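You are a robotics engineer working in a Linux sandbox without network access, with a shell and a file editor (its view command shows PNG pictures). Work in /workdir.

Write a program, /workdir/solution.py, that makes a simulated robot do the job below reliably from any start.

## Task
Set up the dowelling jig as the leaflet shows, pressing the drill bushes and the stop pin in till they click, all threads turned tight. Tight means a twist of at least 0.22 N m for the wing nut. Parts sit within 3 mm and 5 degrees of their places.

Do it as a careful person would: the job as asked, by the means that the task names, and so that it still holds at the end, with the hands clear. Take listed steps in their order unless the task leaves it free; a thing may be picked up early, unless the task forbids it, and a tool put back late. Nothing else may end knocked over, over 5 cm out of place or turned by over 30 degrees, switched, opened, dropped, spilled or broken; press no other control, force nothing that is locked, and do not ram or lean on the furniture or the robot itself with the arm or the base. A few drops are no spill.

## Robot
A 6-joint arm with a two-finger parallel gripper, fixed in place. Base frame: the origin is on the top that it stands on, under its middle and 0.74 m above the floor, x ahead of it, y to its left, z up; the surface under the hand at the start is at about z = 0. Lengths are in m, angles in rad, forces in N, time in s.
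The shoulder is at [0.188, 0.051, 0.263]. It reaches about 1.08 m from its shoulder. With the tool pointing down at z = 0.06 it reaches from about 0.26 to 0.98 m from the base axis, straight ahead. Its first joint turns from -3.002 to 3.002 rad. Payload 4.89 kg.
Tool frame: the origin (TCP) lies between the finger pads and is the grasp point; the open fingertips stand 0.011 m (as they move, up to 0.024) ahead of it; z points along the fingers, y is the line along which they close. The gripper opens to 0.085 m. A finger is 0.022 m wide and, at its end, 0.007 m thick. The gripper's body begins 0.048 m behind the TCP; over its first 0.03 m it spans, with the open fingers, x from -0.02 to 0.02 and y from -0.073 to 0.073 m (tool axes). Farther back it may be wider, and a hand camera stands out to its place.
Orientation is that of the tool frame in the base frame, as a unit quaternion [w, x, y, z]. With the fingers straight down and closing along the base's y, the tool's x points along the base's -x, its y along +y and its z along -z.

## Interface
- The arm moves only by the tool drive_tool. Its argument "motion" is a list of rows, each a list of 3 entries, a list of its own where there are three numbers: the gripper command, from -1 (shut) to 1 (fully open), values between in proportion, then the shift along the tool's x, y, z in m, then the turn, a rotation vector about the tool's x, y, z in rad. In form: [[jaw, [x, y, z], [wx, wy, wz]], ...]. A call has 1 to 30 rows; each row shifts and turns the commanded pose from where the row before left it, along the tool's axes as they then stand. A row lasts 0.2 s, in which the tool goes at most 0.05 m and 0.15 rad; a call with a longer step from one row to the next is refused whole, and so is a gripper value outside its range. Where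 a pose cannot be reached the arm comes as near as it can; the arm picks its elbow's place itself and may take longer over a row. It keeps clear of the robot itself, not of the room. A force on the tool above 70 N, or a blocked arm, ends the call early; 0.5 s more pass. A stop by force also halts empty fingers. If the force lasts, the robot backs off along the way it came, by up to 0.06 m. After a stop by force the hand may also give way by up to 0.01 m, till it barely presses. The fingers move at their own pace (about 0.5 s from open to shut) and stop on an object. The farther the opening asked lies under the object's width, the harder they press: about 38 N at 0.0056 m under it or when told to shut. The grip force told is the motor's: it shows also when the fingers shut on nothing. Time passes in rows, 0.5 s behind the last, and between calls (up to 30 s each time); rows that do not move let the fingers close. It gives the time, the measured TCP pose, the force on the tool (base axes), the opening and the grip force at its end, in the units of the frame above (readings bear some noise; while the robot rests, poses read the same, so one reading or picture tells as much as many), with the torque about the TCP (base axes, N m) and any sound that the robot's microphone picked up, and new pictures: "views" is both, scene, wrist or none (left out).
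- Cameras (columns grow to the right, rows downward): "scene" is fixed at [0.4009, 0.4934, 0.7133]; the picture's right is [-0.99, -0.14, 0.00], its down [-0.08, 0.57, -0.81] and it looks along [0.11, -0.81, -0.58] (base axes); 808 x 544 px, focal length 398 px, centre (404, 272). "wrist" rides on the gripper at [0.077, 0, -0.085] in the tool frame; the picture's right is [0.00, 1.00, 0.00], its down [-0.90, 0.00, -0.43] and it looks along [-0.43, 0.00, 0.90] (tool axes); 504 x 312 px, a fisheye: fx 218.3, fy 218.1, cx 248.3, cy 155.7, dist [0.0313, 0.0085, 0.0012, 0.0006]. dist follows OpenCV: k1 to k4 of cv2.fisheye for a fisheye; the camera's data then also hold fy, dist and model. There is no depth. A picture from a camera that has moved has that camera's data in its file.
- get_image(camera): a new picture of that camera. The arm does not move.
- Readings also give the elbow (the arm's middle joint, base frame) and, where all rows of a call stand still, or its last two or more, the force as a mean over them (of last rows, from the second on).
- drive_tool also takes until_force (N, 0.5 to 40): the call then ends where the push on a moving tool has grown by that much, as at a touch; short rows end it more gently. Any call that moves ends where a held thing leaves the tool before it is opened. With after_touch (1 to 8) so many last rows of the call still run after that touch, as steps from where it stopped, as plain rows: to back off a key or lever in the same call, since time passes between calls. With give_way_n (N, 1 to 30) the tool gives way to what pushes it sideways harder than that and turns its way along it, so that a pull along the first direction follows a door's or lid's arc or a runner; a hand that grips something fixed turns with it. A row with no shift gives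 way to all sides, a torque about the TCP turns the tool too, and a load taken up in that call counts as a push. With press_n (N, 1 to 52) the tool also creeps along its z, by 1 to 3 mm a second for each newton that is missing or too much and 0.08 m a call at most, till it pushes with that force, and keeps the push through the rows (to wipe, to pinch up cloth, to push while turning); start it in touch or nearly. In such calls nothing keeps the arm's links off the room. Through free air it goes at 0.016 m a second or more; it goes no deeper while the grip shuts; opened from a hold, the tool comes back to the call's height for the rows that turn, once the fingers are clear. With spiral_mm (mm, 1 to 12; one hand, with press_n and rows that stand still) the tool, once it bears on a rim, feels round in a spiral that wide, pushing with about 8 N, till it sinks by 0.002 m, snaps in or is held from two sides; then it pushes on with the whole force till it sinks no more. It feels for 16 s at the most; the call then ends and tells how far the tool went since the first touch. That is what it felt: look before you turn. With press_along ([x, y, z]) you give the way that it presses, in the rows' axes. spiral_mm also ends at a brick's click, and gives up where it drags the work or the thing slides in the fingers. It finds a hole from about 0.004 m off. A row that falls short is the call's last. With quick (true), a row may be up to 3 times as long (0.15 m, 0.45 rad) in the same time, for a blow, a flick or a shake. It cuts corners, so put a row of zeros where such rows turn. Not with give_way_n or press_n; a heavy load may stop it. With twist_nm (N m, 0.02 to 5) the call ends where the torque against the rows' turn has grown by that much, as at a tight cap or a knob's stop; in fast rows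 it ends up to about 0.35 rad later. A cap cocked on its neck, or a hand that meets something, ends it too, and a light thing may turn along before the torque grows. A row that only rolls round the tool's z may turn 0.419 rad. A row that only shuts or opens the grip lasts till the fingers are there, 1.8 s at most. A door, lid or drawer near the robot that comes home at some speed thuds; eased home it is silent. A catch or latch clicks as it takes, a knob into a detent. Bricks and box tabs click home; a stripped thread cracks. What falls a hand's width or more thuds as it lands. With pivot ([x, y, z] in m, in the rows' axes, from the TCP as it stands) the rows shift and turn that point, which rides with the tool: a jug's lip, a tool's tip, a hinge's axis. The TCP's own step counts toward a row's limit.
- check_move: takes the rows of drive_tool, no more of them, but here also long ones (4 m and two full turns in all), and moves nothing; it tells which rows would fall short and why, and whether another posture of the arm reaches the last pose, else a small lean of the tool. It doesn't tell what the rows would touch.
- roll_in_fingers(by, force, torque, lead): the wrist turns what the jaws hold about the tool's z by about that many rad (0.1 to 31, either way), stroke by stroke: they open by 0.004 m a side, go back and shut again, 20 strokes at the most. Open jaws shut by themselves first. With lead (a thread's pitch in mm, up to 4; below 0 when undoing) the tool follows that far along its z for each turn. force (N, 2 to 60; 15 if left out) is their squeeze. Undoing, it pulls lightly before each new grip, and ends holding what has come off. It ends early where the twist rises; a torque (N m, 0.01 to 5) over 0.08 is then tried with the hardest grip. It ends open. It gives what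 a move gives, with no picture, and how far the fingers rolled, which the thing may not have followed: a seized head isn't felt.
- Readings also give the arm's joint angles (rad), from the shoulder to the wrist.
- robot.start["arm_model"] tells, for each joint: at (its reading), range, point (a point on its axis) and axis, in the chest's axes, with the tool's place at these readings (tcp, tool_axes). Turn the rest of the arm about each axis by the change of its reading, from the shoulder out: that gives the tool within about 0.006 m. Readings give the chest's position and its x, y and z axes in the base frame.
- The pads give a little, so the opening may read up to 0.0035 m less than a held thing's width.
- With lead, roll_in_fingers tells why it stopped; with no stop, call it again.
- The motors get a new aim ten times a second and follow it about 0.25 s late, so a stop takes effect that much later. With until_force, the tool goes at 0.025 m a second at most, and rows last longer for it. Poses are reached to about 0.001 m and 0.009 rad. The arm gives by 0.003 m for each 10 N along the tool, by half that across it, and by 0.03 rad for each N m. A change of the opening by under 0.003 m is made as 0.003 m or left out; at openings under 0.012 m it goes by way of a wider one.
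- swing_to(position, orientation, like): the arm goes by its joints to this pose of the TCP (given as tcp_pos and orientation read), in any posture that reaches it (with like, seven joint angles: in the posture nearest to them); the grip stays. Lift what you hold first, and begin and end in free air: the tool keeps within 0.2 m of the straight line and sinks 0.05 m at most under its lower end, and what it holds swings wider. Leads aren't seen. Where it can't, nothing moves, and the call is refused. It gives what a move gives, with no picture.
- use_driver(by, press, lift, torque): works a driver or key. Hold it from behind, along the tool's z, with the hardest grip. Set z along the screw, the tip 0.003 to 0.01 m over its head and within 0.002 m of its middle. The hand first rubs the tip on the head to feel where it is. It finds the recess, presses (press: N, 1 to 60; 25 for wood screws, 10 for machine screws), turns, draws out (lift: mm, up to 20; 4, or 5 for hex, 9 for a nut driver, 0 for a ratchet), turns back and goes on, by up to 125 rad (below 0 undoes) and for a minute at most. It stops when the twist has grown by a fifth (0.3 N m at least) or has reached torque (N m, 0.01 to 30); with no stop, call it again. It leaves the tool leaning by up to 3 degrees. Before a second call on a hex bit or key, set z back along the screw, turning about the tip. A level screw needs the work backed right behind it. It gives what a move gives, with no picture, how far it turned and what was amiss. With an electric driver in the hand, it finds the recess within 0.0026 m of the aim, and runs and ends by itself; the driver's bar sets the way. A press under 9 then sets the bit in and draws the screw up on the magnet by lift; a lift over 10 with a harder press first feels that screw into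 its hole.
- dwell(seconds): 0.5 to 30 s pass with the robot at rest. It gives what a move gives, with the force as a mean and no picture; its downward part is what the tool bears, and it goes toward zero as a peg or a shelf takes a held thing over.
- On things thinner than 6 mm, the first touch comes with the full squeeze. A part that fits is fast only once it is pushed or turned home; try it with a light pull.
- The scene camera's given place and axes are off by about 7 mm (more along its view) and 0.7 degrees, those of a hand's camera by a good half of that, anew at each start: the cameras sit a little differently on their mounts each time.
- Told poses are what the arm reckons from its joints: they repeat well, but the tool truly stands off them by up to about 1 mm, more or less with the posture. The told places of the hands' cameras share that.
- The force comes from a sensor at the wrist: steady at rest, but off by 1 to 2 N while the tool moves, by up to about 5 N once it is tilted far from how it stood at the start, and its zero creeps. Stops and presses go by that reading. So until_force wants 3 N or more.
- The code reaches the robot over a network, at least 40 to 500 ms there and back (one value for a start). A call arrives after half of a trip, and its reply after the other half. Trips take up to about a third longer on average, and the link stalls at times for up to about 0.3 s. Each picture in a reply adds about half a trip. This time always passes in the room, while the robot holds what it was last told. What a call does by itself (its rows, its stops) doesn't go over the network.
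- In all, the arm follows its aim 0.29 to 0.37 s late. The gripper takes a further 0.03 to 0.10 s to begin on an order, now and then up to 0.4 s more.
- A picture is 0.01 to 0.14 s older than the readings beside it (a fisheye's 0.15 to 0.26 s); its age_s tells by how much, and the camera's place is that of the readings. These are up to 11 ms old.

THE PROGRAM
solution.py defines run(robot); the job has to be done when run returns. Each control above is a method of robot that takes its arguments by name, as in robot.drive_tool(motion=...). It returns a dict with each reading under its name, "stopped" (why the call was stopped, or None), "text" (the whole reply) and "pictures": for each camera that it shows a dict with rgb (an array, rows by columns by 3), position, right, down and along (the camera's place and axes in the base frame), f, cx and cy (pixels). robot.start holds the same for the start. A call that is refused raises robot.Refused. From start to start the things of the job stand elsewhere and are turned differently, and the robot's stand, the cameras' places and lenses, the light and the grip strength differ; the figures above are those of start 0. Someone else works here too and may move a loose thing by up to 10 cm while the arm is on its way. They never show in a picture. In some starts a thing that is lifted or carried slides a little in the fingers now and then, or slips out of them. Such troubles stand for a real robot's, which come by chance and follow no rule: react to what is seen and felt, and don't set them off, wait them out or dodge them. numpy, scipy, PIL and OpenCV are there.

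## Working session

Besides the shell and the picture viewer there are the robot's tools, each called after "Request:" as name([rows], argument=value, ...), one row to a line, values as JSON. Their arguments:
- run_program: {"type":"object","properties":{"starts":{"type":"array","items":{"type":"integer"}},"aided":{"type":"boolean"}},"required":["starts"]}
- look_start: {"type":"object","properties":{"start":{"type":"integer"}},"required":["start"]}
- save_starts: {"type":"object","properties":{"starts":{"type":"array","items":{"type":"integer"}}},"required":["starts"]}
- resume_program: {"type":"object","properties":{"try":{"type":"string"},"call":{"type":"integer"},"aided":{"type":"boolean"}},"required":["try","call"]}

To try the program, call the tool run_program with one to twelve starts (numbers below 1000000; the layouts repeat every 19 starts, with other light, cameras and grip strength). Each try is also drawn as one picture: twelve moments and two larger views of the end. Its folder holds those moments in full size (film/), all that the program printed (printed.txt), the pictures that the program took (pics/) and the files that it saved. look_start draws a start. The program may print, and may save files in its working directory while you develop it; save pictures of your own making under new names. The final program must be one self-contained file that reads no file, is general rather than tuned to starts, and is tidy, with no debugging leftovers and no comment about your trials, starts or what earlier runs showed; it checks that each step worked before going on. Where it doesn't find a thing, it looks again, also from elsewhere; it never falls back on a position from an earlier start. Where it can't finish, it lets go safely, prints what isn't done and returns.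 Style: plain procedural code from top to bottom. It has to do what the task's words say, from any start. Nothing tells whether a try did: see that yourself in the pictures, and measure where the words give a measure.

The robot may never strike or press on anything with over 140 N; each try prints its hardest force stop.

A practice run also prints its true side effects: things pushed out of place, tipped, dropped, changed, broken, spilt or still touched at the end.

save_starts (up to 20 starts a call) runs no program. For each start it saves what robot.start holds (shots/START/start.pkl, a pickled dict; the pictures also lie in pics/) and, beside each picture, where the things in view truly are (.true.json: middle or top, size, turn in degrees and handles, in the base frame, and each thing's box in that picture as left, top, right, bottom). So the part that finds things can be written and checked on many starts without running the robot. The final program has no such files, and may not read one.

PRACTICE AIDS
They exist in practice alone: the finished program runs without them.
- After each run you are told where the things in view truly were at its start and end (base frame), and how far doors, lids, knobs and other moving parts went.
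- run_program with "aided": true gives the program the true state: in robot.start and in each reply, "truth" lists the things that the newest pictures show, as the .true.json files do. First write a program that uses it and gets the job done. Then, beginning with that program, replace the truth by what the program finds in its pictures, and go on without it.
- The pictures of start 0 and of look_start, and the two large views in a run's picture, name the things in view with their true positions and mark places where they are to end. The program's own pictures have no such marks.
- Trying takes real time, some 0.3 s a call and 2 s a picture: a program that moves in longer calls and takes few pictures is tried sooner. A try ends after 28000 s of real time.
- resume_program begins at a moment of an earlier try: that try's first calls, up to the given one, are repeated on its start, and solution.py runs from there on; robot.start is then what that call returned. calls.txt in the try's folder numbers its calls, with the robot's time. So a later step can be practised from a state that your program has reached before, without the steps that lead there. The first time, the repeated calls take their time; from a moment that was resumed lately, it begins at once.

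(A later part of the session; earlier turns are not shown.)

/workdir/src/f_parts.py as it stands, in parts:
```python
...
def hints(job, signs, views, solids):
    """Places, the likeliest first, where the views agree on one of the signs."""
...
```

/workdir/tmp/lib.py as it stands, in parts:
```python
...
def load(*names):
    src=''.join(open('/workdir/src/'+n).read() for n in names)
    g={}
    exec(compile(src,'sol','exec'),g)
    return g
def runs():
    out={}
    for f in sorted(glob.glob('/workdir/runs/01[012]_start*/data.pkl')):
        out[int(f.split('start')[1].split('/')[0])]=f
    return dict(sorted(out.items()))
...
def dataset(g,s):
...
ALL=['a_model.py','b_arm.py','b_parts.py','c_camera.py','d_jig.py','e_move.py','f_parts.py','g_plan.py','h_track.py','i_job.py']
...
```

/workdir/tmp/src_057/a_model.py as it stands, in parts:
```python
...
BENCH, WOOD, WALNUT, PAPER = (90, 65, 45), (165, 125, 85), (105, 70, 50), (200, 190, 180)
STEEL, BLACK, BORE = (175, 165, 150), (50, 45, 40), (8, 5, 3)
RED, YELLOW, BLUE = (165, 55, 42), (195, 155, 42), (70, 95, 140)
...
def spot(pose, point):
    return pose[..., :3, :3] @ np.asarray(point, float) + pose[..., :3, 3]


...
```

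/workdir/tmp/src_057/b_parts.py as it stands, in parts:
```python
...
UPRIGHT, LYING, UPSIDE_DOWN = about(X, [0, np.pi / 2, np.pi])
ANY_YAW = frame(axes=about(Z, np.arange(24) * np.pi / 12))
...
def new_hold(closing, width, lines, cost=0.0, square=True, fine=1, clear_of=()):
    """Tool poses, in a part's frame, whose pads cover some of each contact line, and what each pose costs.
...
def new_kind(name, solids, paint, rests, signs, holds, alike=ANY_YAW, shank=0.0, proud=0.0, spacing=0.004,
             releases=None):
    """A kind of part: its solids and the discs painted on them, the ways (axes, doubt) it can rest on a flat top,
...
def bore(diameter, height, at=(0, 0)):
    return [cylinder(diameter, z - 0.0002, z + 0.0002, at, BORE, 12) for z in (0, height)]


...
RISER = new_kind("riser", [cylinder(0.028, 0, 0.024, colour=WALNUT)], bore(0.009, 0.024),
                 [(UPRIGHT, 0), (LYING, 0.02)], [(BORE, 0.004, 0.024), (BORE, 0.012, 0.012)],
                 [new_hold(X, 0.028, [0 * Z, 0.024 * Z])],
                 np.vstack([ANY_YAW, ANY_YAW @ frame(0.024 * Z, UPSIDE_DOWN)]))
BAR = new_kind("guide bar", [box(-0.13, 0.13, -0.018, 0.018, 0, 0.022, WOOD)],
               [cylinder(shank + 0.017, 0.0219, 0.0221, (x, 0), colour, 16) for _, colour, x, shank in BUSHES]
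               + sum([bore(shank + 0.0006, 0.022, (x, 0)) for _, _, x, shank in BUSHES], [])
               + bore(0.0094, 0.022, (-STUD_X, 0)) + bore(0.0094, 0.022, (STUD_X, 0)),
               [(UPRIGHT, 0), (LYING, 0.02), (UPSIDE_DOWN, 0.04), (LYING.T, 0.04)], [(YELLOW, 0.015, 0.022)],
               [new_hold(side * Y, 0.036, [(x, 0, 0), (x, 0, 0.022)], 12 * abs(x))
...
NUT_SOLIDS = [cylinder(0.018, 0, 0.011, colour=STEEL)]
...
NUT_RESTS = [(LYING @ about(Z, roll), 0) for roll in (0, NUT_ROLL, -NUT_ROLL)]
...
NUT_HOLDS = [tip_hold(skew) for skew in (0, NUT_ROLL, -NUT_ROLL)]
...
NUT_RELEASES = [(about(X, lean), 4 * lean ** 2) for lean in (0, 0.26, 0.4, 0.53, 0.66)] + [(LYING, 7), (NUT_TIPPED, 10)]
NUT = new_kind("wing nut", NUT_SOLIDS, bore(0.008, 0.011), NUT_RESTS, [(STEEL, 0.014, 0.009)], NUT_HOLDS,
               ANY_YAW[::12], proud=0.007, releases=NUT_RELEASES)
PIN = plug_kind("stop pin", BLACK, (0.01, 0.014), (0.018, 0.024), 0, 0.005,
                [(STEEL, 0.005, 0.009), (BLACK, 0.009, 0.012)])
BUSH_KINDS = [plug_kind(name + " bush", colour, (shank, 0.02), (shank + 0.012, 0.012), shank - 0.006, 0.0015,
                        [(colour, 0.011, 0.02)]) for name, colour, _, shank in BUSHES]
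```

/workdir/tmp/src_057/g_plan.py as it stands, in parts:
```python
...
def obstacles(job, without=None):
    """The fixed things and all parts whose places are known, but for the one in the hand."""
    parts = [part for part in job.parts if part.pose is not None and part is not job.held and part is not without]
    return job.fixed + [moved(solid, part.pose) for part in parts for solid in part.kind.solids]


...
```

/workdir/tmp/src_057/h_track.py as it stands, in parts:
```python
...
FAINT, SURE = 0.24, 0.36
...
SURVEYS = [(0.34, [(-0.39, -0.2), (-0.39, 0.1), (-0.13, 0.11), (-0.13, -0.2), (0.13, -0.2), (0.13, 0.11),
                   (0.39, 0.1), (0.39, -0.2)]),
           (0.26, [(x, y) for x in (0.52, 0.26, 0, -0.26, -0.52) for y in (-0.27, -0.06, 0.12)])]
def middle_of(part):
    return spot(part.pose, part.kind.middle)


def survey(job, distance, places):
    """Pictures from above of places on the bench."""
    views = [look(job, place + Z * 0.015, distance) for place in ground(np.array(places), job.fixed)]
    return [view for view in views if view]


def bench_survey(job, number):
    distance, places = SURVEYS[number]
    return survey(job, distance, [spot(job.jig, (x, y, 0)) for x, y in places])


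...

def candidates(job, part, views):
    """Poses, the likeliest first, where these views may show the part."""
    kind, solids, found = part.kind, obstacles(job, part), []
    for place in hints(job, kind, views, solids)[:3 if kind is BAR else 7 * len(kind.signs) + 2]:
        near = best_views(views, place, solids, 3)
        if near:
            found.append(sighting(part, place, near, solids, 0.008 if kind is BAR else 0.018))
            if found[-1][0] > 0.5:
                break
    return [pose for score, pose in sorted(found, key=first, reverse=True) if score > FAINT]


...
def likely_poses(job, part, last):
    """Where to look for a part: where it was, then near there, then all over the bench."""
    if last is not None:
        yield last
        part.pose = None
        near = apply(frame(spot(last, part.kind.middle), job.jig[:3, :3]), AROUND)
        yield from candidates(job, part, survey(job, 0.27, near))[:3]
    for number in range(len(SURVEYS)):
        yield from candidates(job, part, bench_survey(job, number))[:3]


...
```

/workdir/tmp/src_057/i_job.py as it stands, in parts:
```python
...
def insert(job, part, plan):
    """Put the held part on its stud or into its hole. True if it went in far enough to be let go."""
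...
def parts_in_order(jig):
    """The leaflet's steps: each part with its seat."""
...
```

```bash
cd /workdir && cp src/f_parts.py tmp/f_parts_generic.py && cp tmp/src_057/f_parts.py src/ && cat src/b_parts.py && cat src/i_job.py
```

```text
# ---------------------------------------------------------------- the loose parts' models

UPRIGHT, LYING, UPSIDE_DOWN = about(X, [0, np.pi / 2, np.pi])
ANY_YAW = frame(axes=about(Z, np.arange(24) * np.pi / 12))
BUSHES = [("red", RED, -BUSH_X, 0.012), ("yellow", YELLOW, 0, 0.014), ("blue", BLUE, BUSH_X, 0.016)]
WING = [(0.0075, 0.0015), (0.0115, 0.0015), (0.021, 0.0115), (0.021, 0.021), (0.015, 0.022), (0.0075, 0.0115)]


def edges_of(solids, spacing):
    """Points along the edges of solids, as columns: point, direction, the two faces' normals, the solid's number."""
    rows = []
    for number, solid in enumerate(solids):
        sides = len(solid.corners) // 2
        for i in range(sides):
            after = (i + 1) % sides
            for a, b, faces in ((i, after, [i, sides]), (i + sides, after + sides, [i, sides + 1]),
                                (after, after + sides, [i, after])):
                run = solid.corners[b] - solid.corners[a]
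                count = int(np.ceil(np.linalg.norm(run) / spacing)) if np.linalg.norm(run) > 0.0005 else 0
                rows += [np.r_[solid.corners[a] + run * (k + 0.5) / count, run / count,
                               solid.normals[faces].ravel(), number] for k in range(count)]
    return np.array(rows)


def new_hold(closing, width, lines, cost=0.0, square=True, fine=1, clear_of=()):
    """Tool poses, in a part's frame, whose pads cover some of each contact line, and what each pose costs.

    The fingers close along `closing` down to `width`. Only a square hold sets the part true enough to fit it.
    """
    lines = np.array(lines, float).reshape(-1, 2, 3)
    run = lines[0, 0] - lines[0, 1]
    axes, length = np.array([np.cross(closing, unit(run)), closing, unit(run)]).T, np.linalg.norm(run)
    lean, aside, depth = (value.ravel() for value in np.meshgrid(
        np.arange(0, 6.28, np.pi / 12 / fine), np.arange(-12, 13, 3 / fine) / 1000, np.arange(1, 22, 2 / fine) / 1000))
    tip = tip_reach(width)
    tools = frame(lines.mean((0, 1)), about(closing, lean) @ axes) @ frame(np.c_[aside, 0 * aside, depth - tip])
    points = apply(inverse(tools), np.linspace(lines[:, 0], lines[:, 1], 15).reshape(-1, 3))
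    inside = np.minimum(PAD_HALF - np.abs(points[..., 0]), tip - points[..., 2]).reshape(len(tools), 15, -1)
    bite = length * np.clip(inside / 0.004, 0, 1).mean(1).min(1)
    costs = cost + 2.5 * np.maximum(1 - bite / min(length, 0.014), 0) ** 1.5 + 5 * np.abs(aside)
    good = bite > 0.005 / fine
    for solid, ball in product(clear_of, hand_balls(width)):
        good &= gap_to(solid, spot(tools, ball[:3])) > ball[3] + 0.001
    return SimpleNamespace(tools=tools[good], costs=costs[good], leans=lean[good], width=width, square=square)


def new_kind(name, solids, paint, rests, signs, holds, alike=ANY_YAW, shank=0.0, proud=0.0, spacing=0.004,
             releases=None):
    """A kind of part: its solids and the discs painted on them, the ways (axes, doubt) it can rest on a flat top,
    the blobs (colour, radius, height) by which it catches the eye, its holds, the turns that leave it the same,
    and the ways (axes, cost) in which it may be let go on the bench."""
    hull = np.vstack([solid.corners for solid in solids])
    middle = (hull.min(0) + hull.max(0)) / 2

    def standing(axes):
        return frame(-Z * (hull @ axes[2]).min() - (axes @ middle) * (1, 1, 0), axes)

    return SimpleNamespace(name=name, solids=solids, looks=solids + paint, middle=middle, signs=signs, holds=holds,
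                           rests=[(standing(axes), doubt) for axes, doubt in rests], alike=alike, shank=shank,
                           releases=[(standing(axes), cost) for axes, cost in releases or rests[:1]], proud=proud,
                           edges=edges_of(solids + paint, spacing), hull=edges_of(solids, 0.015)[:, :3],
                           radius=np.linalg.norm(hull - middle, axis=1).max(), height=hull[:, 2].max())


def bore(diameter, height, at=(0, 0)):
    return [cylinder(diameter, z - 0.0002, z + 0.0002, at, BORE, 12) for z in (0, height)]


def odd_hold(solids, closing):
    """A hold by the ends or over the corners, for getting a lying part out of a narrow place."""
    outline = np.vstack([solid.corners[np.abs(solid.corners[:, 1]) < 0.002] for solid in solids]) * (1, 0, 1)
    reach, across = outline @ closing, np.cross(Y, closing)
    low, high = (outline[np.abs(reach - end) < 0.0003].mean(0) for end in (reach.min(), reach.max()))
    half = max(abs((high - low) @ across) / 2, 0.003)
    return new_hold(closing, np.ptp(reach), (low + high) / 2 + np.outer((-half, half), across), 0.6 + 100 * half, False)


def wing_hold(boss):
    """A hold on one wing of a nut by its edges, for getting the nut out of a narrow place."""
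    along = about(Y, 0.69) @ Z
    closing = np.cross(Y, along)
    return new_hold(closing, 0.0113, 0.0033 * closing + np.outer((0.019, 0.029), along), 1.0, False, 2, [boss])


def tip_hold(skew):
    """A hold on a wing nut from tip to tip, with its wings that much askew between the pads."""
    closing, corner = about(Z, skew) @ X, np.array([0.021, 0.0015 * np.sign(skew), 0])
    lines = [[side * corner + Z * height for height in (0.0115, 0.021)] for side in (1, -1)]
    return new_hold(closing, 2 * corner @ closing, lines, 3.7 * abs(skew), skew == 0, 2)


def plug_kind(name, colour, shank, head, hollow, proud, signs):
    """A part with a steel shank under a wider head, each (diameter, length), that stands proud until it clicks."""
    height = shank[1] + head[1]
    solids = [cylinder(shank[0], 0, shank[1], colour=STEEL), cylinder(head[0], shank[1], height, colour=colour)]
    tipped = about(X, np.arctan2(shank[1], (head[0] - shank[0]) / 2))
    holds = [new_hold(X, head[0], [Z * shank[1], Z * height])]
    holds += [odd_hold(solids, closing) for closing in about(Y, -np.arange(1, 8) * np.pi / 8) @ X]
    rests = [(LYING, 0), (UPRIGHT, 0.02), (UPSIDE_DOWN, 0.03), (tipped, 0.05)]
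    releases = [(about(X, np.pi / 2 + lean), 3 * lean) for lean in (0, 0.26, 0.52)]
    return new_kind(name, solids, bore(hollow, height) if hollow else [], rests, signs, holds, shank=shank[1],
                    proud=proud, releases=releases)


RISER = new_kind("riser", [cylinder(0.028, 0, 0.024, colour=WALNUT)], bore(0.009, 0.024),
                 [(UPRIGHT, 0), (LYING, 0.02)], [(BORE, 0.004, 0.024), (BORE, 0.012, 0.012)],
                 [new_hold(X, 0.028, [0 * Z, 0.024 * Z])],
                 np.vstack([ANY_YAW, ANY_YAW @ frame(0.024 * Z, UPSIDE_DOWN)]))
BAR = new_kind("guide bar", [box(-0.13, 0.13, -0.018, 0.018, 0, 0.022, WOOD)],
               [cylinder(shank + 0.017, 0.0219, 0.0221, (x, 0), colour, 16) for _, colour, x, shank in BUSHES]
               + sum([bore(shank + 0.0006, 0.022, (x, 0)) for _, _, x, shank in BUSHES], [])
               + bore(0.0094, 0.022, (-STUD_X, 0)) + bore(0.0094, 0.022, (STUD_X, 0)),
               [(UPRIGHT, 0), (LYING, 0.02), (UPSIDE_DOWN, 0.04), (LYING.T, 0.04)], [(YELLOW, 0.015, 0.022)],
               [new_hold(side * Y, 0.036, [(x, 0, 0), (x, 0, 0.022)], 12 * abs(x))
                for x in (0, -0.025, 0.025, -0.05, 0.05) for side in (1, -1)], ANY_YAW[:1], spacing=0.012)
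NUT_SOLIDS = [cylinder(0.018, 0, 0.011, colour=STEEL)]
NUT_SOLIDS += [prism(WING, -0.0015, 0.0015, frame(axes=about(Z, a) @ LYING), STEEL) for a in (0, np.pi)]
NUT_TIPPED, NUT_ROLL = about(X, 2.15), 0.3
NUT_RESTS = [(LYING @ about(Z, roll), 0) for roll in (0, NUT_ROLL, -NUT_ROLL)]
NUT_RESTS += [(UPRIGHT, 0.02), (NUT_TIPPED, 0.035), (UPSIDE_DOWN, 0.09)]
NUT_HOLDS = [tip_hold(skew) for skew in (0, NUT_ROLL, -NUT_ROLL)]
NUT_HOLDS += [new_hold(Y, 0.018, [0 * Z, 0.011 * Z], 0.3), wing_hold(NUT_SOLIDS[0])]
NUT_HOLDS += [odd_hold(NUT_SOLIDS, closing) for closing in (Z, about(Y, 0.39) @ X)]
NUT_RELEASES = [(about(X, lean), 4 * lean ** 2) for lean in (0, 0.26, 0.4, 0.53, 0.66)] + [(LYING, 7), (NUT_TIPPED, 10)]
NUT = new_kind("wing nut", NUT_SOLIDS, bore(0.008, 0.011), NUT_RESTS, [(STEEL, 0.014, 0.009)], NUT_HOLDS,
               ANY_YAW[::12], proud=0.007, releases=NUT_RELEASES)
PIN = plug_kind("stop pin", BLACK, (0.01, 0.014), (0.018, 0.024), 0, 0.005,
                [(STEEL, 0.005, 0.009), (BLACK, 0.009, 0.012)])
BUSH_KINDS = [plug_kind(name + " bush", colour, (shank, 0.02), (shank + 0.012, 0.012), shank - 0.006, 0.0015,
                        [(colour, 0.011, 0.02)]) for name, colour, _, shank in BUSHES]


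# ---------------------------------------------------------------- handling one part

def rise(job, height=LIFT):
    """Go straight up, as far as the arm can."""
    job.aim = job.tool if np.linalg.norm(job.aim[:3, 3] - job.tool[:3, 3]) > 0.002 else job.aim
    return slide(job, shifted(job.aim, Z * height), 0.02)


def lower(job, tool, force):
    """Go gently down to a pose or to a touch. Gives how far above the pose the hand stands."""
    slide(job, tool, 0.002 if job.aim[2, 3] - tool[2, 3] < 0.058 else 0.003, until_force=force)
    return job.tool[2, 3] - tool[2, 3]


def let_go(job, slack=0.004):
    """Open the fingers a little, go straight up, then open them wide."""
    if job.held:
        job.held.pose, job.held = job.tool @ job.held.in_hand, None
    if job.opening == 0:
        set_fingers(job, job.reply["width"] + 2 * slack)
    rise(job)
    set_fingers(job, FULL_OPENING)


def go_over(job, point, yaws, opening, sweep=0.0):
    """Hover with the fingers straight down over a point for their tips, at the best of the yaws.

    The wrist must be free to turn on by `sweep`. Gives the tool's pose with the tips at the point.
    """
    tools = frame(point + Z * tip_reach(opening), about(Z, yaws) @ DOWN)
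    turns = tools[:, None] @ frame(axes=about(Z, np.linspace(0, sweep, 9)))
    solids = [solid for solid in obstacles(job) if gap_to(solid, point) > 0.012]
    rooms = clearance(job, turns.reshape(-1, 4, 4), opening, solids).reshape(len(tools), -1).min(1)
    rolls = joints_for(tools)[:, 5]
    costs = np.where((rooms > 0.001) & (rolls + sweep < job.limits[5, 1] - 0.07),
                     np.abs(rolls + sweep / 2) - 200 * np.minimum(rooms, 0.015), np.inf)
    for index in np.argsort(costs)[:min(np.isfinite(costs).sum(), 4)]:
        if travel(job, shifted(tools[index], Z * 0.04)):
            return tools[index]
    return None


def pick(job, part, plan):
    """Take the part up. False if it has moved, is out of reach or did not come along."""
    kind, grip, part.pose = part.kind, plan.grip, part.pose @ plan.spin
    part.failed.append((plan.hold, part.pose @ grip))
    if not travel(job, shifted(part.pose @ grip, Z * LIFT)):
        return False
    solids, view = obstacles(job, part), snap(job)
    if best_views([view], middle_of(part) - Z * 0.02, solids, 1):
        score, pose = refine(kind, part.pose, [view], solids, on_flat(kind, 0.001))
        if score < 0.15 or np.linalg.norm(spot(pose, kind.middle) - middle_of(part)) > 0.005:
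            return False
    part.pose = refine(kind, part.pose, part.views + [view], solids, on_flat(kind, 0.0007))[1]
    tool = part.pose @ grip
    set_fingers(job, plan.opening)
    if not (within_reach(job, line(job.aim, tool)) and slide(job, shifted(tool, Z * 0.032))):
        let_go(job)
        return False
    above = lowest_tip(tool, plan.hold.width) - floor_of(job, part)
    advance = lowest_tip(tool, plan.opening) - lowest_tip(tool, plan.hold.width)
    deeper = above + advance + 0.003 if above < 0.002 else 0
    lower(job, shifted(tool, -Z * deeper), 5)
    short = job.tool[2, 3] - tool[2, 3]
    if job.reply["stopped"]:
        rise(job, advance + 0.0005)
    width = set_fingers(job, 0) if short < 0.002 else 0
    least = plan.hold.width - 0.0045 if plan.hold.square else 0.55 * plan.hold.width
    if not least < width < plan.hold.width + 0.003:
        let_go(job)
        return False
    part.in_hand, job.held = inverse(grip), part
    part.in_hand[[0, 2], 3] = (inverse(job.tool) @ part.pose)[[0, 2], 3]
    part.failed.pop()
    rise(job)
    return job.held is part


def carry(job, part, plan, goals, height):
    """Hold the part that high over the best of the goals that the arm gets to, and give that goal."""
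    for level in GRASP_LEVELS:
        tools, costs = goal_costs(job, part, goals, plan.grip[None], plan.hold.width, level)
        costs = costs[:, 0] + 0.05 * np.abs(joints_for(tools[:, 0]) - joints_for(job.aim)).sum(1)
        for index in np.argsort(costs)[:min(np.isfinite(costs).sum(), 6)]:
            over = shifted(goals.poses[index] @ inverse(part.in_hand), Z * height)
            if travel(job, over) and within_reach(job, line(over, tools[index, 0])):
                return goals.poses[index]
            if not job.held:
                return None
    return None


def set_down(job, part, plan):
    """Lay the held part on free bench."""
    goal = carry(job, part, plan, bench_places(job, part), LIFT)
    if goal is not None:
        tool = goal @ inverse(part.in_hand)
        slide(job, shifted(tool, Z * 0.02))
        lower(job, shifted(tool, -Z * 0.002), 4)
    elif job.held:
        lower(job, shifted(job.aim, -Z * job.aim[2, 3]), 4)
    let_go(job)


def insert(job, part, plan):
    """Put the held part on its stud or into its hole. True if it went in far enough to be let go."""
    kind, grip = part.kind, inverse(part.in_hand)
    mouth = kind.shank or STUD_TOP - part.seat[2, 3]
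    short = short_of_seat(kind, grip, job.reply["width"])
    captive = max(short + 0.003, 0.009)
    deep = 0.0075 if kind is PIN else captive
    goal = carry(job, part, plan, part.seats, mouth + 0.016)
    if goal is None:
        return False
    for twist, spiral in ((0, 4), (0.007, 6), (-0.007, 6))[:3 if kind is BAR else 2]:
        tool = goal @ frame(axes=about(Z, twist)) @ grip
        if slide(job, shifted(tool, Z * (mouth + 0.008)), 0.01):
            lower(job, shifted(tool, Z * (short - 0.002)), 5)
            for feel in ({}, {"spiral_mm": spiral}):
                if job.held and job.tool[2, 3] - tool[2, 3] > deep:
                    rest(job, 3, press_n=8, press_along=(-job.tool[2, :3]).tolist(), **feel)
        if not job.held or job.tool[2, 3] - tool[2, 3] <= captive:
            return job.held is part
        rise(job, tool[2, 3] + mouth + 0.016 - job.tool[2, 3])
    return False


def drag_free(job, part):
    """Draw a part that no grasp fits toward free space, with the shut fingertips resting on it."""
    middle, hull = middle_of(part), apply(part.pose, part.kind.hull)
    shifts = 0.035 * ANY_YAW[:, :3, 0]
    ways = hull[hull[:, 2] > middle[2] - 0.005] + shifts[:, None, None] * np.array([0.3, 0.6, 1])[:, None, None]
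    beside = [solid for solid in obstacles(job, part) if solid.corners[:, 2].max() > hull[:, 2].min() + 0.005]
    room = np.min([gap_to(solid, ways).min(-1) for solid in beside], 0)
    from_open_bench = np.linalg.norm(middle + shifts - spot(job.jig, (0, -0.12, 0)), axis=1)
    merit = np.minimum(room, 0.04).sum(1) - 0.3 * from_open_bench
    tool = go_over(job, hull[hull[:, 2] > hull[:, 2].max() - 0.001].mean(0), yaw_of(ANY_YAW), 0)
    if tool is not None:
        set_fingers(job, 0)
        lower(job, shifted(tool, -Z * 0.014), 4)
        slide(job, shifted(job.aim, shifts[merit.argmax()]), 0.003, press_n=4)
        part.pose = shifted(part.pose, shifts[merit.argmax()])
        rise(job)
        set_fingers(job, FULL_OPENING)


def place(job, part):
    """Bring a loose part to its stud or hole, by way of the bench if it cannot be held rightly at once."""
    for _ in range(14):
        if not locate(job, part):
            return False
        if on_seat(part):
            return True
        check_neighbours(job, part)
        plan = plan_grasp(job, part)
        if plan is None:
            drag_free(job, part)
            part.failed = []
        elif pick(job, part, plan):
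            if plan.direct and insert(job, part, plan):
                let_go(job)
                if part.kind.shank or measure_on_seat(job, part):
                    return True
            elif job.held:
                set_down(job, part, plan)
        if job.opening != FULL_OPENING:
            let_go(job)
    return False


# ---------------------------------------------------------------- making a part fast

def over_seat(part, height):
    return part.seat[:3, 3] + Z * height


def press_on(job, part):
    """Feel with the shut fingers for a bush or the pin in its hole, and press one that is well in past its click.

    False if it does not stand there. A bush that feels too high may be lying on its side; a lying pin is lower.
    """
    well_in = 0.0105
    tool = go_over(job, over_seat(part, part.kind.height), yaw_of(ANY_YAW), 0)
    if tool is None:
        return False
    set_fingers(job, 0)
    proud = lower(job, shifted(tool, -Z * 0.003), 4) - 0.003
    stands = bool(job.reply["stopped"]) and (proud < well_in or part.kind is PIN)
    job.clicked &= proud < 0.003
    for force in (15, 28, 40, 52, 52) if stands else ():
        if force < 30 or not job.clicked:
            rest(job, 4, press_n=force)
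        if job.tool[2, 3] - tool[2, 3] > well_in:
            break
    rise(job)
    set_fingers(job, FULL_OPENING)
    return stands


def straighten(job, part):
    """Pinch the head of a bush or the pin crosswise, so that it stands true in its hole."""
    opening = part.kind.holds[0].width + 0.016
    for slant in (np.pi / 4, -np.pi / 4):
        yaws = yaw_of(job.jig) + slant + np.array([0, np.pi])
        tool = go_over(job, over_seat(part, part.kind.height - 0.006), yaws, opening)
        if tool is not None:
            set_fingers(job, opening)
            if lower(job, tool, 5) < 0.003:
                set_fingers(job, 0)
            let_go(job)


def press_home(job, part):
    """Press a bush or the pin in until it clicks; one that leans or jams is set straight first."""
    for _ in range(3):
        if not press_on(job, part):
            break
        if job.clicked:
            part.pose = part.seat
            return True
        straighten(job, part)
    part.pose = shifted(part.seat, Z * part.kind.shank)
    return False


def screwed(tool, angle, steps, lead=0.0):
    """Poses that turn the tool clockwise about its axis, following a thread with that lead."""
    angles = np.linspace(0, angle, steps + 1)[1:]
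    return tool @ frame(angles[:, None] * Z * lead / (2 * np.pi), about(Z, angles))


def run_down(job, part):
    """Turn the wing nut by its wing tips, half a turn at a time, until it bears on the bar."""
    opening = 0.052
    tool = go_over(job, over_seat(part, 0.009), yaw_of(part.pose) + np.array([0.5, 1.5]) * np.pi, opening, 2.7)
    if tool is None:
        return False
    set_fingers(job, opening)
    if lower(job, tool, 6) > 0.003:
        return False
    stroke = min(np.pi, job.limits[5, 1] - 0.05 - joints_for(tool)[5])
    for _ in range(20):
        if abs(set_fingers(job, 0) - 0.042) > 0.004:
            return False
        whole = drive(job, screwed(job.aim, stroke, 14, THREAD_LEAD), twist_nm=0.12)
        part.pose = frame(part.seat[:3, 3], about(Z, yaw_of(job.tool) + np.pi / 2))
        set_fingers(job, opening)
        if not whole:
            return True
        tool = frame(tool[:3, 3], job.aim[:3, :3])
        drive(job, screwed(tool, -np.pi, 8))
        stroke = np.pi
    return False


def bears_on_bar(job, part):
    """Feel for the tops of the wings, from the grip on their tips, to tell whether the nut is right down."""
    opening = 0.032
    tool = frame(over_seat(part, NUT.height + tip_reach(opening)), job.aim[:3, :3])
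    slide(job, shifted(tool, Z * 0.012), 0.01)
    set_fingers(job, opening)
    return abs(lower(job, shifted(tool, -Z * 0.004), 4) - 0.004) < 0.002


def tighten(job, part):
    """Turn the nut tight with the half-open fingers as a fork on its wings."""
    opening, lag = 0.024, 0.73
    tool = go_over(job, over_seat(part, 0.004), yaw_of(part.pose) + np.array([0, np.pi]), opening, 2.2)
    if tool is None:
        return False
    set_fingers(job, opening)
    if lower(job, tool, 6) > 0.003:
        return False
    rest(job, 3)
    idle, twists = job.reply["ft_torque"][2], [0]
    drive(job, screwed(job.aim, lag - 0.15, 5), twist_nm=0.2)
    for _ in range(5):
        drive(job, screwed(job.aim, 0.6, 30), twist_nm=0.33)
        if "torque" in (job.reply["stopped"] or ""):
            break
    while len(twists) < 70 and np.sum(np.array(twists) > TIGHT) < 2:
        drive(job, list(screwed(job.aim, 0.025 if max(twists) > 0.15 else 0.04, 1)) * 3)
        twists.append(job.reply["ft_torque"][2] - idle)
    part.pose = frame(part.seat[:3, 3], about(Z, yaw_of(job.tool) + lag))
    drive(job, screwed(job.tool, -0.15, 1))
    return np.sum(np.array(twists) > TIGHT) >= 2


def screw_on(job, part):
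    """Run a wing nut down its stud and turn it tight."""
    for _ in range(3):
        done = run_down(job, part) and bears_on_bar(job, part)
        let_go(job)
        if done:
            done = tighten(job, part)
            let_go(job)
        if done or not measure_on_seat(job, part):
            return done
    return False


# ---------------------------------------------------------------- the job

def new_job(robot):
    job = SimpleNamespace(robot=robot, parts=[], held=None, jig=None, fixed=[], views=[], clicked=False,
                          opening=FULL_OPENING, camera_error=np.eye(4))
    note(job, robot.start)
    job.aim = job.tool
    job.limits = np.delete(np.array(robot.start["arm_model"]["range"]), 2, 0)
    job.camera_told = inverse(job.tool) @ view_of(robot.start["pictures"]["wrist"]).told
    return job


def parts_in_order(jig):
    """The leaflet's steps: each part with its seat."""
    steps = [(RISER, (x, STUD_Y, PLATE_TOP)) for x in (-STUD_X, STUD_X)] + [(BAR, (0, STUD_Y, RISER_TOP))]
    steps += [(NUT, (x, STUD_Y, BAR_TOP)) for x in (-STUD_X, STUD_X)]
    steps += [(kind, (x, STUD_Y, BAR_TOP - kind.shank)) for kind, (_, _, x, _) in zip(BUSH_KINDS, BUSHES)]
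    steps += [(PIN, PIN_HOLE + (PLATE_TOP - PIN.shank,))]
    parts = []
    for kind, at in steps:
        poses = jig @ frame(at) @ ANY_YAW[::24 if kind is BAR else 1]
        parts.append(SimpleNamespace(kind=kind, seat=poses[0], pose=None, in_hand=None, fitted=False, failed=[],
                                     views=[], seats=SimpleNamespace(poses=poses, costs=np.zeros(len(poses)))))
    return parts


def fit(job, part):
    """Put the part in its place and make it fast."""
    job.clicked = False
    fasten = screw_on if part.kind is NUT else press_home if part.kind.shank else None
    for _ in range(5):
        if not place(job, part):
            return False
        if fasten is None or fasten(job, part):
            return True
    return False


def assemble(job):
    for part in job.parts:
        part.fitted = part.fitted or fit(job, part)
        if not part.fitted:
            break


def withdraw(job):
    """Put down whatever is still held, and take the open hand well clear of the work."""
    if job.held:
        lower(job, shifted(job.aim, -Z * job.aim[2, 3]), 4)
        let_go(job)
    travel(job, raised(job.aim, 0.2))
    set_fingers(job, FULL_OPENING)


def run(robot):
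    job = new_job(robot)
    if not any(find_jig(job) for _ in range(3)):
        print("Nothing is done: the jig was not found.")
        return
    job.parts = parts_in_order(job.jig)
    try:
        map_parts(job)
        assemble(job)
    finally:
        withdraw(job)
        missing = [part.kind.name for part in job.parts if not part.fitted]
        print("Not done: " + ", ".join(missing) + "." if missing else "The jig is set up.")
```

```bash
cd /workdir && cat mkres.py build.sh; cat tmp/t_h3.py; ls runs | tail -20; df -h . | tail -1
```

```text
import sys,pickle,base64,subprocess
R={}; extra=''
for a in sys.argv[1:]:
    if a.endswith('.py'): extra=open(a).read(); continue
    run,call=a.split('@'); call=int(call)
    d=pickle.load(open(f'/workdir/runs/{run}/job.pkl','rb')); st=d.pop('states',{})
    ks=[k for k in st if k<=call]; d['state']=st[max(ks)] if ks else None; d['call']=call
    t=[float(l.split()[1]) for l in open(f'/workdir/runs/{run}/calls.txt') if l.split()[0]==str(call)][0]
    R[t]=d; print(run,t,'states at',sorted(st))
open('/workdir/tmp/res.py','w').write("import base64 as _b\nRESUME = _pk.loads(_b.b64decode(%r))\n"%base64.b64encode(pickle.dumps(R))+extra)
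subprocess.run(['./build.sh','dev','tmp/res.py'])
#!/bin/sh
cd /workdir
cat src/a_model.py src/b_arm.py src/b_parts.py src/c_camera.py src/e_move.py src/d_jig.py src/f_parts.py src/g_plan.py src/h_track.py src/i_job.py > solution.py
[ "$1" = dev ] && cat tmp/dev.py $2 >> solution.py
python3 -c "exec(compile(open('solution.py').read(),'s','exec'),{})" && wc -l solution.py
import sys,re; sys.path.insert(0,'/workdir/tmp')
from lib import *
from multiprocessing import Pool
g=load(*ALL); globals().update(g); np.set_printoptions(precision=0,suppress=True); cv2.setNumThreads(1)
C=[('057_start13300',163,'riser',(62,30,32)),('043_start7610',383,'riser',(52,19,32)),('043_start7614',298,'wing nut',(-33,-7,26)),('043_start7608',301,'wing nut',(-109,-15,27)),
('043_start7610',680,'wing nut',(42,55,31)),('043_start7607',1268,'stop pin',(-46,-36,37)),('051_start11407',855,'stop pin',(-56,-12,27)),('051_start11407',870,'stop pin',(-56,-12,27)),('051_start11407',619,'stop pin',(-60,-33,35)),('043_start7607',950,'yellow bush',(90,55,34))]
def one(c):
    r,call,name,true=c
    job=run_job(g,r,call if '057' not in r else None); true=spot(job.jig,np.array(true)/1000)
    if '057' in r: job.parts[0].pose=job.parts[0].seat; job.parts[0].fitted=True
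    ps=[p for p in job.parts if p.kind.name==name and not p.fitted]; part=([p for p in ps if p.in_hand is not None] or ps)[-1]
    solids=obstacles(job,part); views=[run_view(g,job,r,k) for k in [k for k in pics_of(r) if k<=call][-3:]]
    def rank(signs):
        d=[i for i,h in enumerate(hints(job,signs,views,solids)) if np.linalg.norm((h-true)[:2])<.018]
        return d[0] if d else -1
    out='%s %4d %-12s old %3d  %s'%(r,call,name,rank(part.kind.signs),[rank([s]) for s in ((BLUE,.012,.009),(BLUE,.008,.009),(BLACK,.012,.009),(None,.014,.014),(None,.005,.014),(BORE,.004,.014))])
    for col in (WOOD,(178,155,118),(200,175,130),(225,200,150)):
        solids[0].colour=col
        s,p=sighting(part,np.r_[true[:2],PLATE_TOP],views,solids,.012)
        out+='\n      %s %.2f %s'%(col,s,None if p is None else (spot(p,part.kind.middle)-true)*1000)
    return out
if __name__=='__main__':
    with Pool(2) as p:
        for l in p.imap(one,C): print(l)
054_start131
054_start190101
054_start190139
054_start190264
054_start190340
054_start9517
055_start9517
056_start9517
057_start13300
057_start13301
057_start13307
057_start13308
057_start13309
057_start13310
057_start13312
057_start13313
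057_start13314
057_start13316
057_start13317
057_start13318
/dev/vda        252G  4.0G   78G   5% /
```

```bash
cd /workdir && cat tmp/lib.py tmp/t_sur.py tmp/dev.py; ls runs/01[012]_start*/data.pkl | wc -l; ls runs/057_start13300 runs/057_start13300/pics | head -40; nproc
```

```text
import sys,pickle,glob,json,time
def load(*names):
    src=''.join(open('/workdir/src/'+n).read() for n in names)
    g={}
    exec(compile(src,'sol','exec'),g)
    return g
def runs():
    out={}
    for f in sorted(glob.glob('/workdir/runs/01[012]_start*/data.pkl')):
        out[int(f.split('start')[1].split('/')[0])]=f
    return dict(sorted(out.items()))
def truth_pose(g,t):
    np=g['np']; n=t['name']
    kind=g['RISER'] if 'riser' in n else g['BAR'] if 'bar' in n else g['NUT'] if 'nut' in n else g['PIN'] if 'pin' in n else [k for k in g['BUSH_KINDS'] if k.name.split()[0] in n][0] if 'bush' in n else None
    if kind is None: return None,None
    a=np.radians(t['yaw']); Z=g['Z']
    if t['tilt']<45: R=g['about'](Z,a)
    elif kind is g['NUT']: R=g['about'](Z,a)@g['LYING']
    else: R=g['about'](Z,a-np.pi/2)@g['LYING']
    return kind,g['frame'](np.array(t['centre'])-R@kind.middle,R)
def dataset(g,s):
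    np=g['np']; d=pickle.load(open(runs()[s],'rb'))
    job=g['SimpleNamespace'](camera_error=d['err'],camera_told=d['told'],jig=d['jig'],leaflet=d['leaflet'],limits=d['limits'],held=None,parts=[])
    job.block=job.jig@g['frame']((.26,-.0285,0))
    box=g['box']; moved=g['moved']
    job.fixed=[moved(x,job.jig) for x in [g['PLATE'],g['FENCE']]+g['STUDS']+[box(-1.5, 1.5, 0.41, 1, 0, 1.5), box(-1.5, 1.5, 0.28, 1, 0.42, 0.72)]]+[moved(g['BLOCK'],job.block),moved(g['LEAFLET'],job.leaflet)]
    views=[]
    for p,w in d['pics']:
        v=g['view_of'](p); v.tool=v.told@g['inverse'](d['told']); v.opening=w; v.rgb=np.asarray(p['rgb']); views.append(g['corrected'](job,v))
    truth={k:truth_pose(g,t) for k,t in d['truth'].items()}
    truth={k:v for k,v in truth.items() if v[0] is not None}
    return d,job,views,truth
ALL=['a_model.py','b_arm.py','b_parts.py','c_camera.py','d_jig.py','e_move.py','f_parts.py','g_plan.py','h_track.py','i_job.py']
def pics_of(r):
    "call number -> picture file stem"
    calls=[int(l.split()[0]) for l in open(f'/workdir/runs/{r}/calls.txt') if 'get_image' in l]
    files=[f[:-5] for f in sorted(glob.glob(f'/workdir/runs/{r}/pics/*.json'),key=lambda f:int(f.split('/')[-1].split('_')[0])) if '/000_' not in f and 'true' not in f]
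    return dict(list(zip(calls[::-1],files[::-1]))[::-1])
def run_job(g,r,call=None):
    d=pickle.load(open(f'/workdir/runs/{r}/job.pkl','rb'))
    job=g['SimpleNamespace'](jig=d['jig'],camera_error=d['err'],camera_told=d['told'],limits=d['limits'],fixed=d['fixed'],held=None)
    job.parts=g['parts_in_order'](job.jig)
    if call:
        for p,st in zip(job.parts,d['states'][max(k for k in d['states'] if k<=call)]): p.__dict__.update(st)
    return job
def run_view(g,job,r,call,opening=.085):
    P=pics_of(r); f=P[max(c for c in P if c<=call)]
    p=json.load(open(f+'.json')); p['rgb']=g['cv2'].imread(f+'.png')[...,::-1]
    v=g['view_of'](p); v.rgb=p['rgb']; v.tool=v.told@g['inverse'](job.camera_told); v.opening=opening
    return g['corrected'](job,v)
import os; os.environ['OMP_NUM_THREADS']='1'; os.environ['OPENBLAS_NUM_THREADS']='1'
import sys; sys.path.insert(0,'tmp')
from lib import *
g=load('a_model.py','b_arm.py','c_camera.py','d_jig.py','e_move.py','f_parts.py'); globals().update(g)
np.set_printoptions(precision=2,suppress=True,linewidth=200); cv2.setNumThreads(1)
for s in [int(x) for x in sys.argv[1:]] or runs():
    d,job,views,truth=dataset(g,s); vs=views[:d['n1']]; out=[]; t=time.time()
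    solids=job.fixed+[PLINTH]; known=[]
    for kind in [BAR]+BUSH_KINDS+[NUT,PIN,RISER]:
        h=[p for p in hints(job,kind,vs,solids) if all(gap_to(x,p*(1,1,0)+Z*.01)>.004 for x in known)]
        n={BAR.name:2,RISER.name:16,NUT.name:6,PIN.name:8}.get(kind.name,3)
        res=[]
        for p in h[:n]:
            bv=best_views(vs,p,solids,3)
            if bv: res.append(search(kind,p,bv,solids,.008 if kind is BAR else .018)[0])
        res.sort(key=first,reverse=True)
        tr=[pose for k,(kd,pose) in truth.items() if kd is kind]; o=[]; false=0; got=set()
        for sc,p in res:
            dd=[np.linalg.norm(spot(p,kind.middle)-spot(q,kind.middle)) for q in tr]; j=int(np.argmin(dd))
            if dd[j]<.02:
                if j not in got:
                    ax=0 if kind is BAR else 2
                    o.append('%.2f(%.0f,%.0f)'%(sc,dd[j]*1000,np.degrees(np.arccos(np.clip(p[:3,ax]@tr[j][:3,ax],-1,1))))); got.add(j)
                    known+=[moved(x,p) for x in kind.solids]
                    if kind is BAR: solids=solids+known
            else: false=max(false,sc)
        out.append('%s %s f%.2f%s|'%(kind.name[:3],' '.join(o),false,' MISS' if len(got)<len(tr) else ''))
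    print(s,' '.join(out),round(time.time()-t),flush=True)


# ======== development harness (not part of the final file)
import time as _time, functools as _ft, pickle as _pk
np.set_printoptions(precision=2, suppress=True, linewidth=200)
_S = SimpleNamespace(depth=0, truth=[], job=None, calls=0, t0=_time.time())
def _log(*a):
    with open('log.txt', 'a') as f: print('%4d %5.0fs' % (_S.calls, _S.job.reply['time'] if _S.job else 0), ' ' * _S.depth, *a, file=f)
def _true(part):
    key = part.kind.name.split()[0] if 'bush' in part.kind.name else part.kind.name.split()[-1]
    pose = _S.job.tool @ part.in_hand if _S.job.held is part else part.pose
    if pose is None: return 'no pose'
    c = spot(pose, part.kind.middle); cj = spot(inverse(_S.job.jig), c) * 1000
    tilt = np.degrees(np.arccos(np.clip(pose[2, 2], -1, 1)))
    txt = 'J%s tilt %.0f' % (cj.round(1), tilt)
    ts = [t for t in _S.truth if key in t['name']]
    if ts:
        t = min(ts, key=lambda t: np.linalg.norm(np.array(t['centre']) - c))
        txt += ' | err %s true tilt %s' % (((c - t['centre']) * 1000).round(1), t['tilt'])
        if part.kind in (NUT, BAR): txt += ' dyaw %.1f' % ((np.degrees(yaw_of(pose)) - t['yaw'] + 90) % 180 - 90)
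    return txt
def _wrap(name, pre=False):
    f = globals()[name]
    @_ft.wraps(f)
    def g(job, *a, **k):
        part = a[0] if a and hasattr(a[0], 'kind') else None
        if pre: _log('>', name, part.kind.name if part else '')
        _S.depth += 1; _S.last = None
        r = f(job, *a, **k)
        _S.depth -= 1
        txt = r if isinstance(r, (bool, np.bool_)) or r is None else ''
        if name == 'inspect':
            keep = part.pose; part.pose = r[1]; _log(name, part.kind.name, '%.2f n%d' % (r[0], len(r[2])), _true(part)); part.pose = keep; return r
        if name == 'locate' and r: return r
        if name == 'plan_grasp' and r:
            T = part.pose @ r.spin @ r.grip
            txt = 'direct %s hold %d tilt %.0f/%.0f open %.0f' % (r.direct, [h is r.hold for h in part.kind.holds].index(True), np.degrees(np.arccos(-T[2, 2].clip(-1, 1))), np.degrees(np.arccos(-r.grip[2, 2].clip(-1, 1))), 1000 * (r.opening - r.hold.width))
        if name == 'carry': txt = r[0] is not None
        if name == 'candidates': txt = len(r)
        _log(name, part.kind.name if part else '', txt, _true(part) if part and name not in ('plan_grasp', 'candidates', 'carry') else '', 'sc %s' % (_S.scores if name == 'measure_in_hand' else round(_S.last, 2)) if _S.last is not None and name in ('inspect', 'measure_in_hand', 'measure_on_seat', 'pick') else '')
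        return r
    globals()[name] = g
for _n in ('inspect', 'plan_grasp', 'pick', 'insert', 'set_down', 'measure_on_seat', 'press_home', 'press_on', 'straighten', 'drag_free', 'locate', 'run_down', 'bears_on_bar', 'tighten', 'find_jig', 'map_parts', 'candidates'): _wrap(_n)
_wrap('fit', True)
def _keep(name):
    f = globals()[name]
    def g(*a, **k):
        r = f(*a, **k); _S.last = r[0]; _S.scores = getattr(_S, 'scores', [])[-2:] + [round(float(r[0]), 2)]; return r
    globals()[name] = g
_keep('refine'); _keep('search')
_carry = carry
def carry(job, part, plan, goals, height):
    r = _carry(job, part, plan, goals, height)
    if job.held and _S.truth:
        job.robot.r.get_image and job.robot.get_image(camera='wrist'); _log('carried', r is not None, _true(part))
    else: _log('carried', r is not None, 'held', job.held is not None)
    return r
_find_jig = find_jig
def find_jig(job):
    r = _find_jig(job)
    if r:
        J = inverse(job.jig); b, l = job.fixed[6].corners, job.fixed[7].corners
        txt = 'block %s' % (spot(J, b.mean(0))[:2] * 1000)
        for t in _S.truth:
            if 'leaflet' in t['name']: txt += ' leaflet err %s yaw %.1f' % (((l[[0, 2, 3, 5]].mean(0) - t['centre']) * 1000)[:2], (np.degrees(np.arctan2(*(l[3] - l[0])[1::-1])) - t['yaw'] + 45) % 90 - 45)
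        _log(txt)
    return r
_travel = travel
def travel(job, goal):
    r = _travel(job, goal)
    _S.fails = 0 if r else getattr(_S, 'fails', 0) + 1
    if not r and _S.fails < 4: _log('travel failed', goal[:3, 3] * 1000, joints_for(goal))
    return r
_new_job, _run = new_job, run
class _W:
    def __init__(s, robot): s.r = robot; s.Refused = robot.Refused; s.start = robot.start
    def __getattr__(s, n):
        def f(**k):
            _S.calls += 1
            try: r = getattr(s.r, n)(**k)
            except s.Refused as e: _log('REFUSED', n, str(e)[:100]); raise
            if r.get('truth'): _S.truth = r['truth']
            if n == 'check_move':
                if 'short' in r['text']: _log('CHK', r['text'][:110])
            elif n != 'get_image':
                extra = [l[:100] for l in r['text'].splitlines() if l.startswith(('heard', 'the tool went', 'out of'))]
                if r['stopped'] or extra or 'press_n' in k or (n == 'drive_tool' and len(k['motion']) == 3 and abs(k['motion'][0][2][2]) > .02):
                    _log('.', {a: b for a, b in k.items() if a not in ('motion', 'press_along')}, 'z %.1f' % (1000 * r['tcp_pos'][2]), 'F', r['contact_force'], 'Tz', r['ft_torque'][2], 'w %.1f' % (1000 * r['width']), 'q %.2f' % r['joint angles'][-1], (r['stopped'] or '').split(';')[0][:90], *extra)
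            return r
        return f
def new_job(robot):
    _S.job = _new_job(robot); return _S.job
_STATES = {}
_locate = locate
def locate(job, part):
    if job.held is None: _STATES[_S.calls] = [dict(pose=p.pose, fitted=p.fitted, failed=[], in_hand=p.in_hand) for p in job.parts]
    return _locate(job, part)
RESUME = {}
def _resumed(robot):
    d = RESUME[min(RESUME, key=lambda t: abs(t - robot.start['time']))]; _S.calls = d['call']
    job = _S.job = SimpleNamespace(robot=robot, parts=[], held=None, jig=d['jig'], fixed=d['fixed'], views=[], clicked=False, opening=FULL_OPENING, camera_error=d['err'], limits=d['limits'], camera_told=d['told'])
    note(job, robot.start); job.aim = job.tool; settle(job, job.tool)
    job.parts = parts_in_order(job.jig)
    if d.get('state'):
        for p, st in zip(job.parts, d['state']): p.__dict__.update(st, failed=[])
    else:
        truth = list(robot.get_image(camera='scene')['truth'])
        for p in job.parts:
            key = p.kind.name.split()[0] if 'bush' in p.kind.name else p.kind.name.split()[-1]
            ts = [t for t in truth if key in t['name']]
            if not ts: continue
            t = min(ts, key=lambda t: np.linalg.norm(np.array(t['centre']) - spot(p.seat, p.kind.middle))); truth.remove(t)
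            p.fitted = np.linalg.norm(np.array(t['centre']) - spot(p.seat, p.kind.middle)) < .004
            a = np.radians(t['yaw']); R = about(Z, a) if t['tilt'] < 45 else about(Z, a - (0 if p.kind is NUT else np.pi / 2)) @ LYING
            p.pose = frame(np.array(t['centre']) - R @ p.kind.middle, R)
    _MAIN(job)
def _MAIN(job):
    assemble(job); withdraw(job); print([p.kind.name for p in job.parts if not p.fitted])
def run(robot):
    try: (_resumed if robot.start['time'] > 0 else _run)(_W(robot))
    finally:
        job = _S.job
        _pk.dump(dict(jig=job.jig, err=job.camera_error, told=job.camera_told, limits=job.limits, fixed=job.fixed, states=_STATES), open('job.pkl', 'wb'))
        print('real %.0f s' % (_time.time() - _S.t0))
19
runs/057_start13300:
calls.txt
film
film.png
job.pkl
pics
printed.txt
solution.py

runs/057_start13300/pics:
000_scene.json
000_scene.png
000_wrist.json
000_wrist.png
001_scene.json
001_scene.png
003_wrist.json
003_wrist.png
009_wrist.json
009_wrist.png
015_wrist.json
015_wrist.png
021_wrist.json
021_wrist.png
027_wrist.json
027_wrist.png
033_wrist.json
033_wrist.png
039_wrist.json
039_wrist.png
045_wrist.json
045_wrist.png
051_wrist.json
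051_wrist.png
057_wrist.json
057_wrist.png
063_wrist.json
063_wrist.png
068_wrist.json
068_wrist.png
2
```

```bash
cd /workdir && python3 - <<'EOF'
import re
p='src/b_parts.py'; s=open(p).read()
s=s.replace('''                 [(UPRIGHT, 0), (LYING, 0.02)], [(BORE, 0.004, 0.024), (BORE, 0.012, 0.012)],
                 [new_hold(X, 0.028, [0 * Z, 0.024 * Z])],
''','''                 [(UPRIGHT, 0), (LYING, 0.02)], [(BORE, 0.004, 0.024), (RED, 0.011, 0.022), (WALNUT, 0.014, 0.016)],
                 [new_hold(X, 0.028, [0 * Z, 0.024 * Z])],
''')
s=s.replace('''NUT = new_kind("wing nut", NUT_SOLIDS, bore(0.008, 0.011), NUT_RESTS, [(STEEL, 0.014, 0.009)], NUT_HOLDS,
               ANY_YAW[::12], proud=0.007, releases=NUT_RELEASES)''','''NUT = new_kind("wing nut", NUT_SOLIDS, bore(0.008, 0.011), NUT_RESTS, [(STEEL, 0.014, 0.009), (BLACK, 0.012, 0.009)],
               NUT_HOLDS, ANY_YAW[::12], proud=0.007, releases=NUT_RELEASES)''')
open(p,'w').write(s)
p='src/h_track.py'; s=open(p).read()
s=s.replace('''def candidates(job, part, views):
    """Poses, the likeliest first, where these views may show the part."""
    kind, solids, found = part.kind, obstacles(job, part), []
    for place in hints(job, kind, views, solids)[:3 if kind is BAR else 7 * len(kind.signs) + 2]:
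''','''def candidates(job, part, views, depth=7):
    """Poses, the likeliest first, where these views may show the part. Each sign is tried at `depth` places."""
    kind, solids, found, poses = part.kind, obstacles(job, part), [], []
    for place in hints(job, kind, views, solids)[:3 if kind is BAR else depth * len(kind.signs) + 2]:
''')
s=s.replace('''    return [pose for score, pose in sorted(found, key=first, reverse=True) if score > FAINT]
''','''    for score, pose in sorted(found, key=first, reverse=True):
        if score > FAINT and all(np.linalg.norm(spot(pose, kind.middle) - spot(other, kind.middle)) > 0.008
                                 for other in poses):
            poses.append(pose)
    return poses
''')
s=s.replace('''        yield from candidates(job, part, survey(job, 0.27, near))[:3]
    for number in range(len(SURVEYS)):
        yield from candidates(job, part, bench_survey(job, number))[:3]
''','''        yield from candidates(job, part, survey(job, 0.27, near))[:3]
    for number, depth in enumerate((7, 25)):
        yield from candidates(job, part, bench_survey(job, number), depth)[:3]
''')
open(p,'w').write(s)
EOF
diff -r src tmp/src_057
cat > tmp/t_map.py <<'EOF'
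import os; os.environ['OMP_NUM_THREADS']='1'; os.environ['OPENBLAS_NUM_THREADS']='1'
import sys; sys.path.insert(0,'tmp')
from lib import *
from multiprocessing import Pool
g=load(*ALL); globals().update(g); cv2.setNumThreads(1)
def one(s):
    d,job,views,truth=dataset(g,s); vs=views[:d['n1']]; t=time.time(); out=[]
    job.parts=parts_in_order(job.jig)
    order = [BAR] + BUSH_KINDS + [NUT, PIN, RISER]
    for part in sorted(job.parts, key=lambda part: [kind is part.kind for kind in order].index(True)):
        c=candidates(job,part,vs); part.pose=next(iter(c),None)
        tr=[spot(p,k.middle) for k,p in truth.values() if k is part.kind]
        e=min(np.linalg.norm(middle_of(part)-q) for q in tr)*1000 if c else -1
        out.append('%s %.0f/%d%s'%(part.kind.name[:3],e,len(c),' MISS' if not 0<=e<15 else ''))
    return '%d %s %.0fs'%(s,' '.join(out),time.time()-t)
if __name__=='__main__':
    with Pool(2) as p:
        for l in p.imap(one,list(runs())): print(l,flush=True)
EOF
python3 tmp/t_map.py
```

```text
diff -r src/b_parts.py tmp/src_057/b_parts.py
106c106
<                  [(UPRIGHT, 0), (LYING, 0.02)], [(BORE, 0.004, 0.024), (RED, 0.011, 0.022), (WALNUT, 0.014, 0.016)],
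---
>                  [(UPRIGHT, 0), (LYING, 0.02)], [(BORE, 0.004, 0.024), (BORE, 0.012, 0.012)],
125,126c125,126
< NUT = new_kind("wing nut", NUT_SOLIDS, bore(0.008, 0.011), NUT_RESTS, [(STEEL, 0.014, 0.009), (BLACK, 0.012, 0.009)],
<                NUT_HOLDS, ANY_YAW[::12], proud=0.007, releases=NUT_RELEASES)
---
> NUT = new_kind("wing nut", NUT_SOLIDS, bore(0.008, 0.011), NUT_RESTS, [(STEEL, 0.014, 0.009)], NUT_HOLDS,
>                ANY_YAW[::12], proud=0.007, releases=NUT_RELEASES)
diff -r src/h_track.py tmp/src_057/h_track.py
50,53c50,53
< def candidates(job, part, views, depth=7):
<     """Poses, the likeliest first, where these views may show the part. Each sign is tried at `depth` places."""
<     kind, solids, found, poses = part.kind, obstacles(job, part), [], []
<     for place in hints(job, kind, views, solids)[:3 if kind is BAR else depth * len(kind.signs) + 2]:
---
> def candidates(job, part, views):
>     """Poses, the likeliest first, where these views may show the part."""
>     kind, solids, found = part.kind, obstacles(job, part), []
>     for place in hints(job, kind, views, solids)[:3 if kind is BAR else 7 * len(kind.signs) + 2]:
59,63c59
<     for score, pose in sorted(found, key=first, reverse=True):
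<         if score > FAINT and all(np.linalg.norm(spot(pose, kind.middle) - spot(other, kind.middle)) > 0.008
<                                  for other in poses):
<             poses.append(pose)
<     return poses
---
>     return [pose for score, pose in sorted(found, key=first, reverse=True) if score > FAINT]
104,105c100,101
<     for number, depth in enumerate((7, 25)):
<         yield from candidates(job, part, bench_survey(job, number), depth)[:3]
---
>     for number in range(len(SURVEYS)):
>         yield from candidates(job, part, bench_survey(job, number))[:3]
0 gui 1/1 red 2/1 yel 2/1 blu 2/1 win 1/3 win 1/3 sto 2/2 ris 1/1 ris 2/1 125s
1 gui 0/1 red 0/1 yel 1/1 blu 1/2 win 1/3 win 1/3 sto 1/3 ris 1/1 ris 1/2 142s
2 gui 1/1 red 1/1 yel 1/1 blu 1/2 win 1/3 win 1/3 sto 2/2 ris 1/1 ris 1/1 136s
3 gui 2/1 red 1/1 yel 3/1 blu 1/2 win 2/4 win 1/3 sto 1/1 ris 2/1 ris 3/1 117s
4 gui 1/1 red 2/1 yel 1/1 blu 1/1 win 1/2 win 1/3 sto 1/1 ris 1/1 ris 2/4 103s
5 gui 2/1 red 1/2 yel 0/1 blu 1/2 win 2/1 win 1/3 sto 1/3 ris 2/3 ris 2/4 115s
6 gui 1/1 red 0/1 yel 1/1 blu 1/1 win 0/1 win 1/3 sto 2/1 ris 1/3 ris 1/3 114s
7 gui 0/1 red 0/1 yel 1/1 blu 0/2 win 1/1 win 1/3 sto 1/1 ris 1/1 ris 1/1 101s
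Still running in the background as job /tmp/bash_jobs.1000/f982217289f1 (pid 11506).
```

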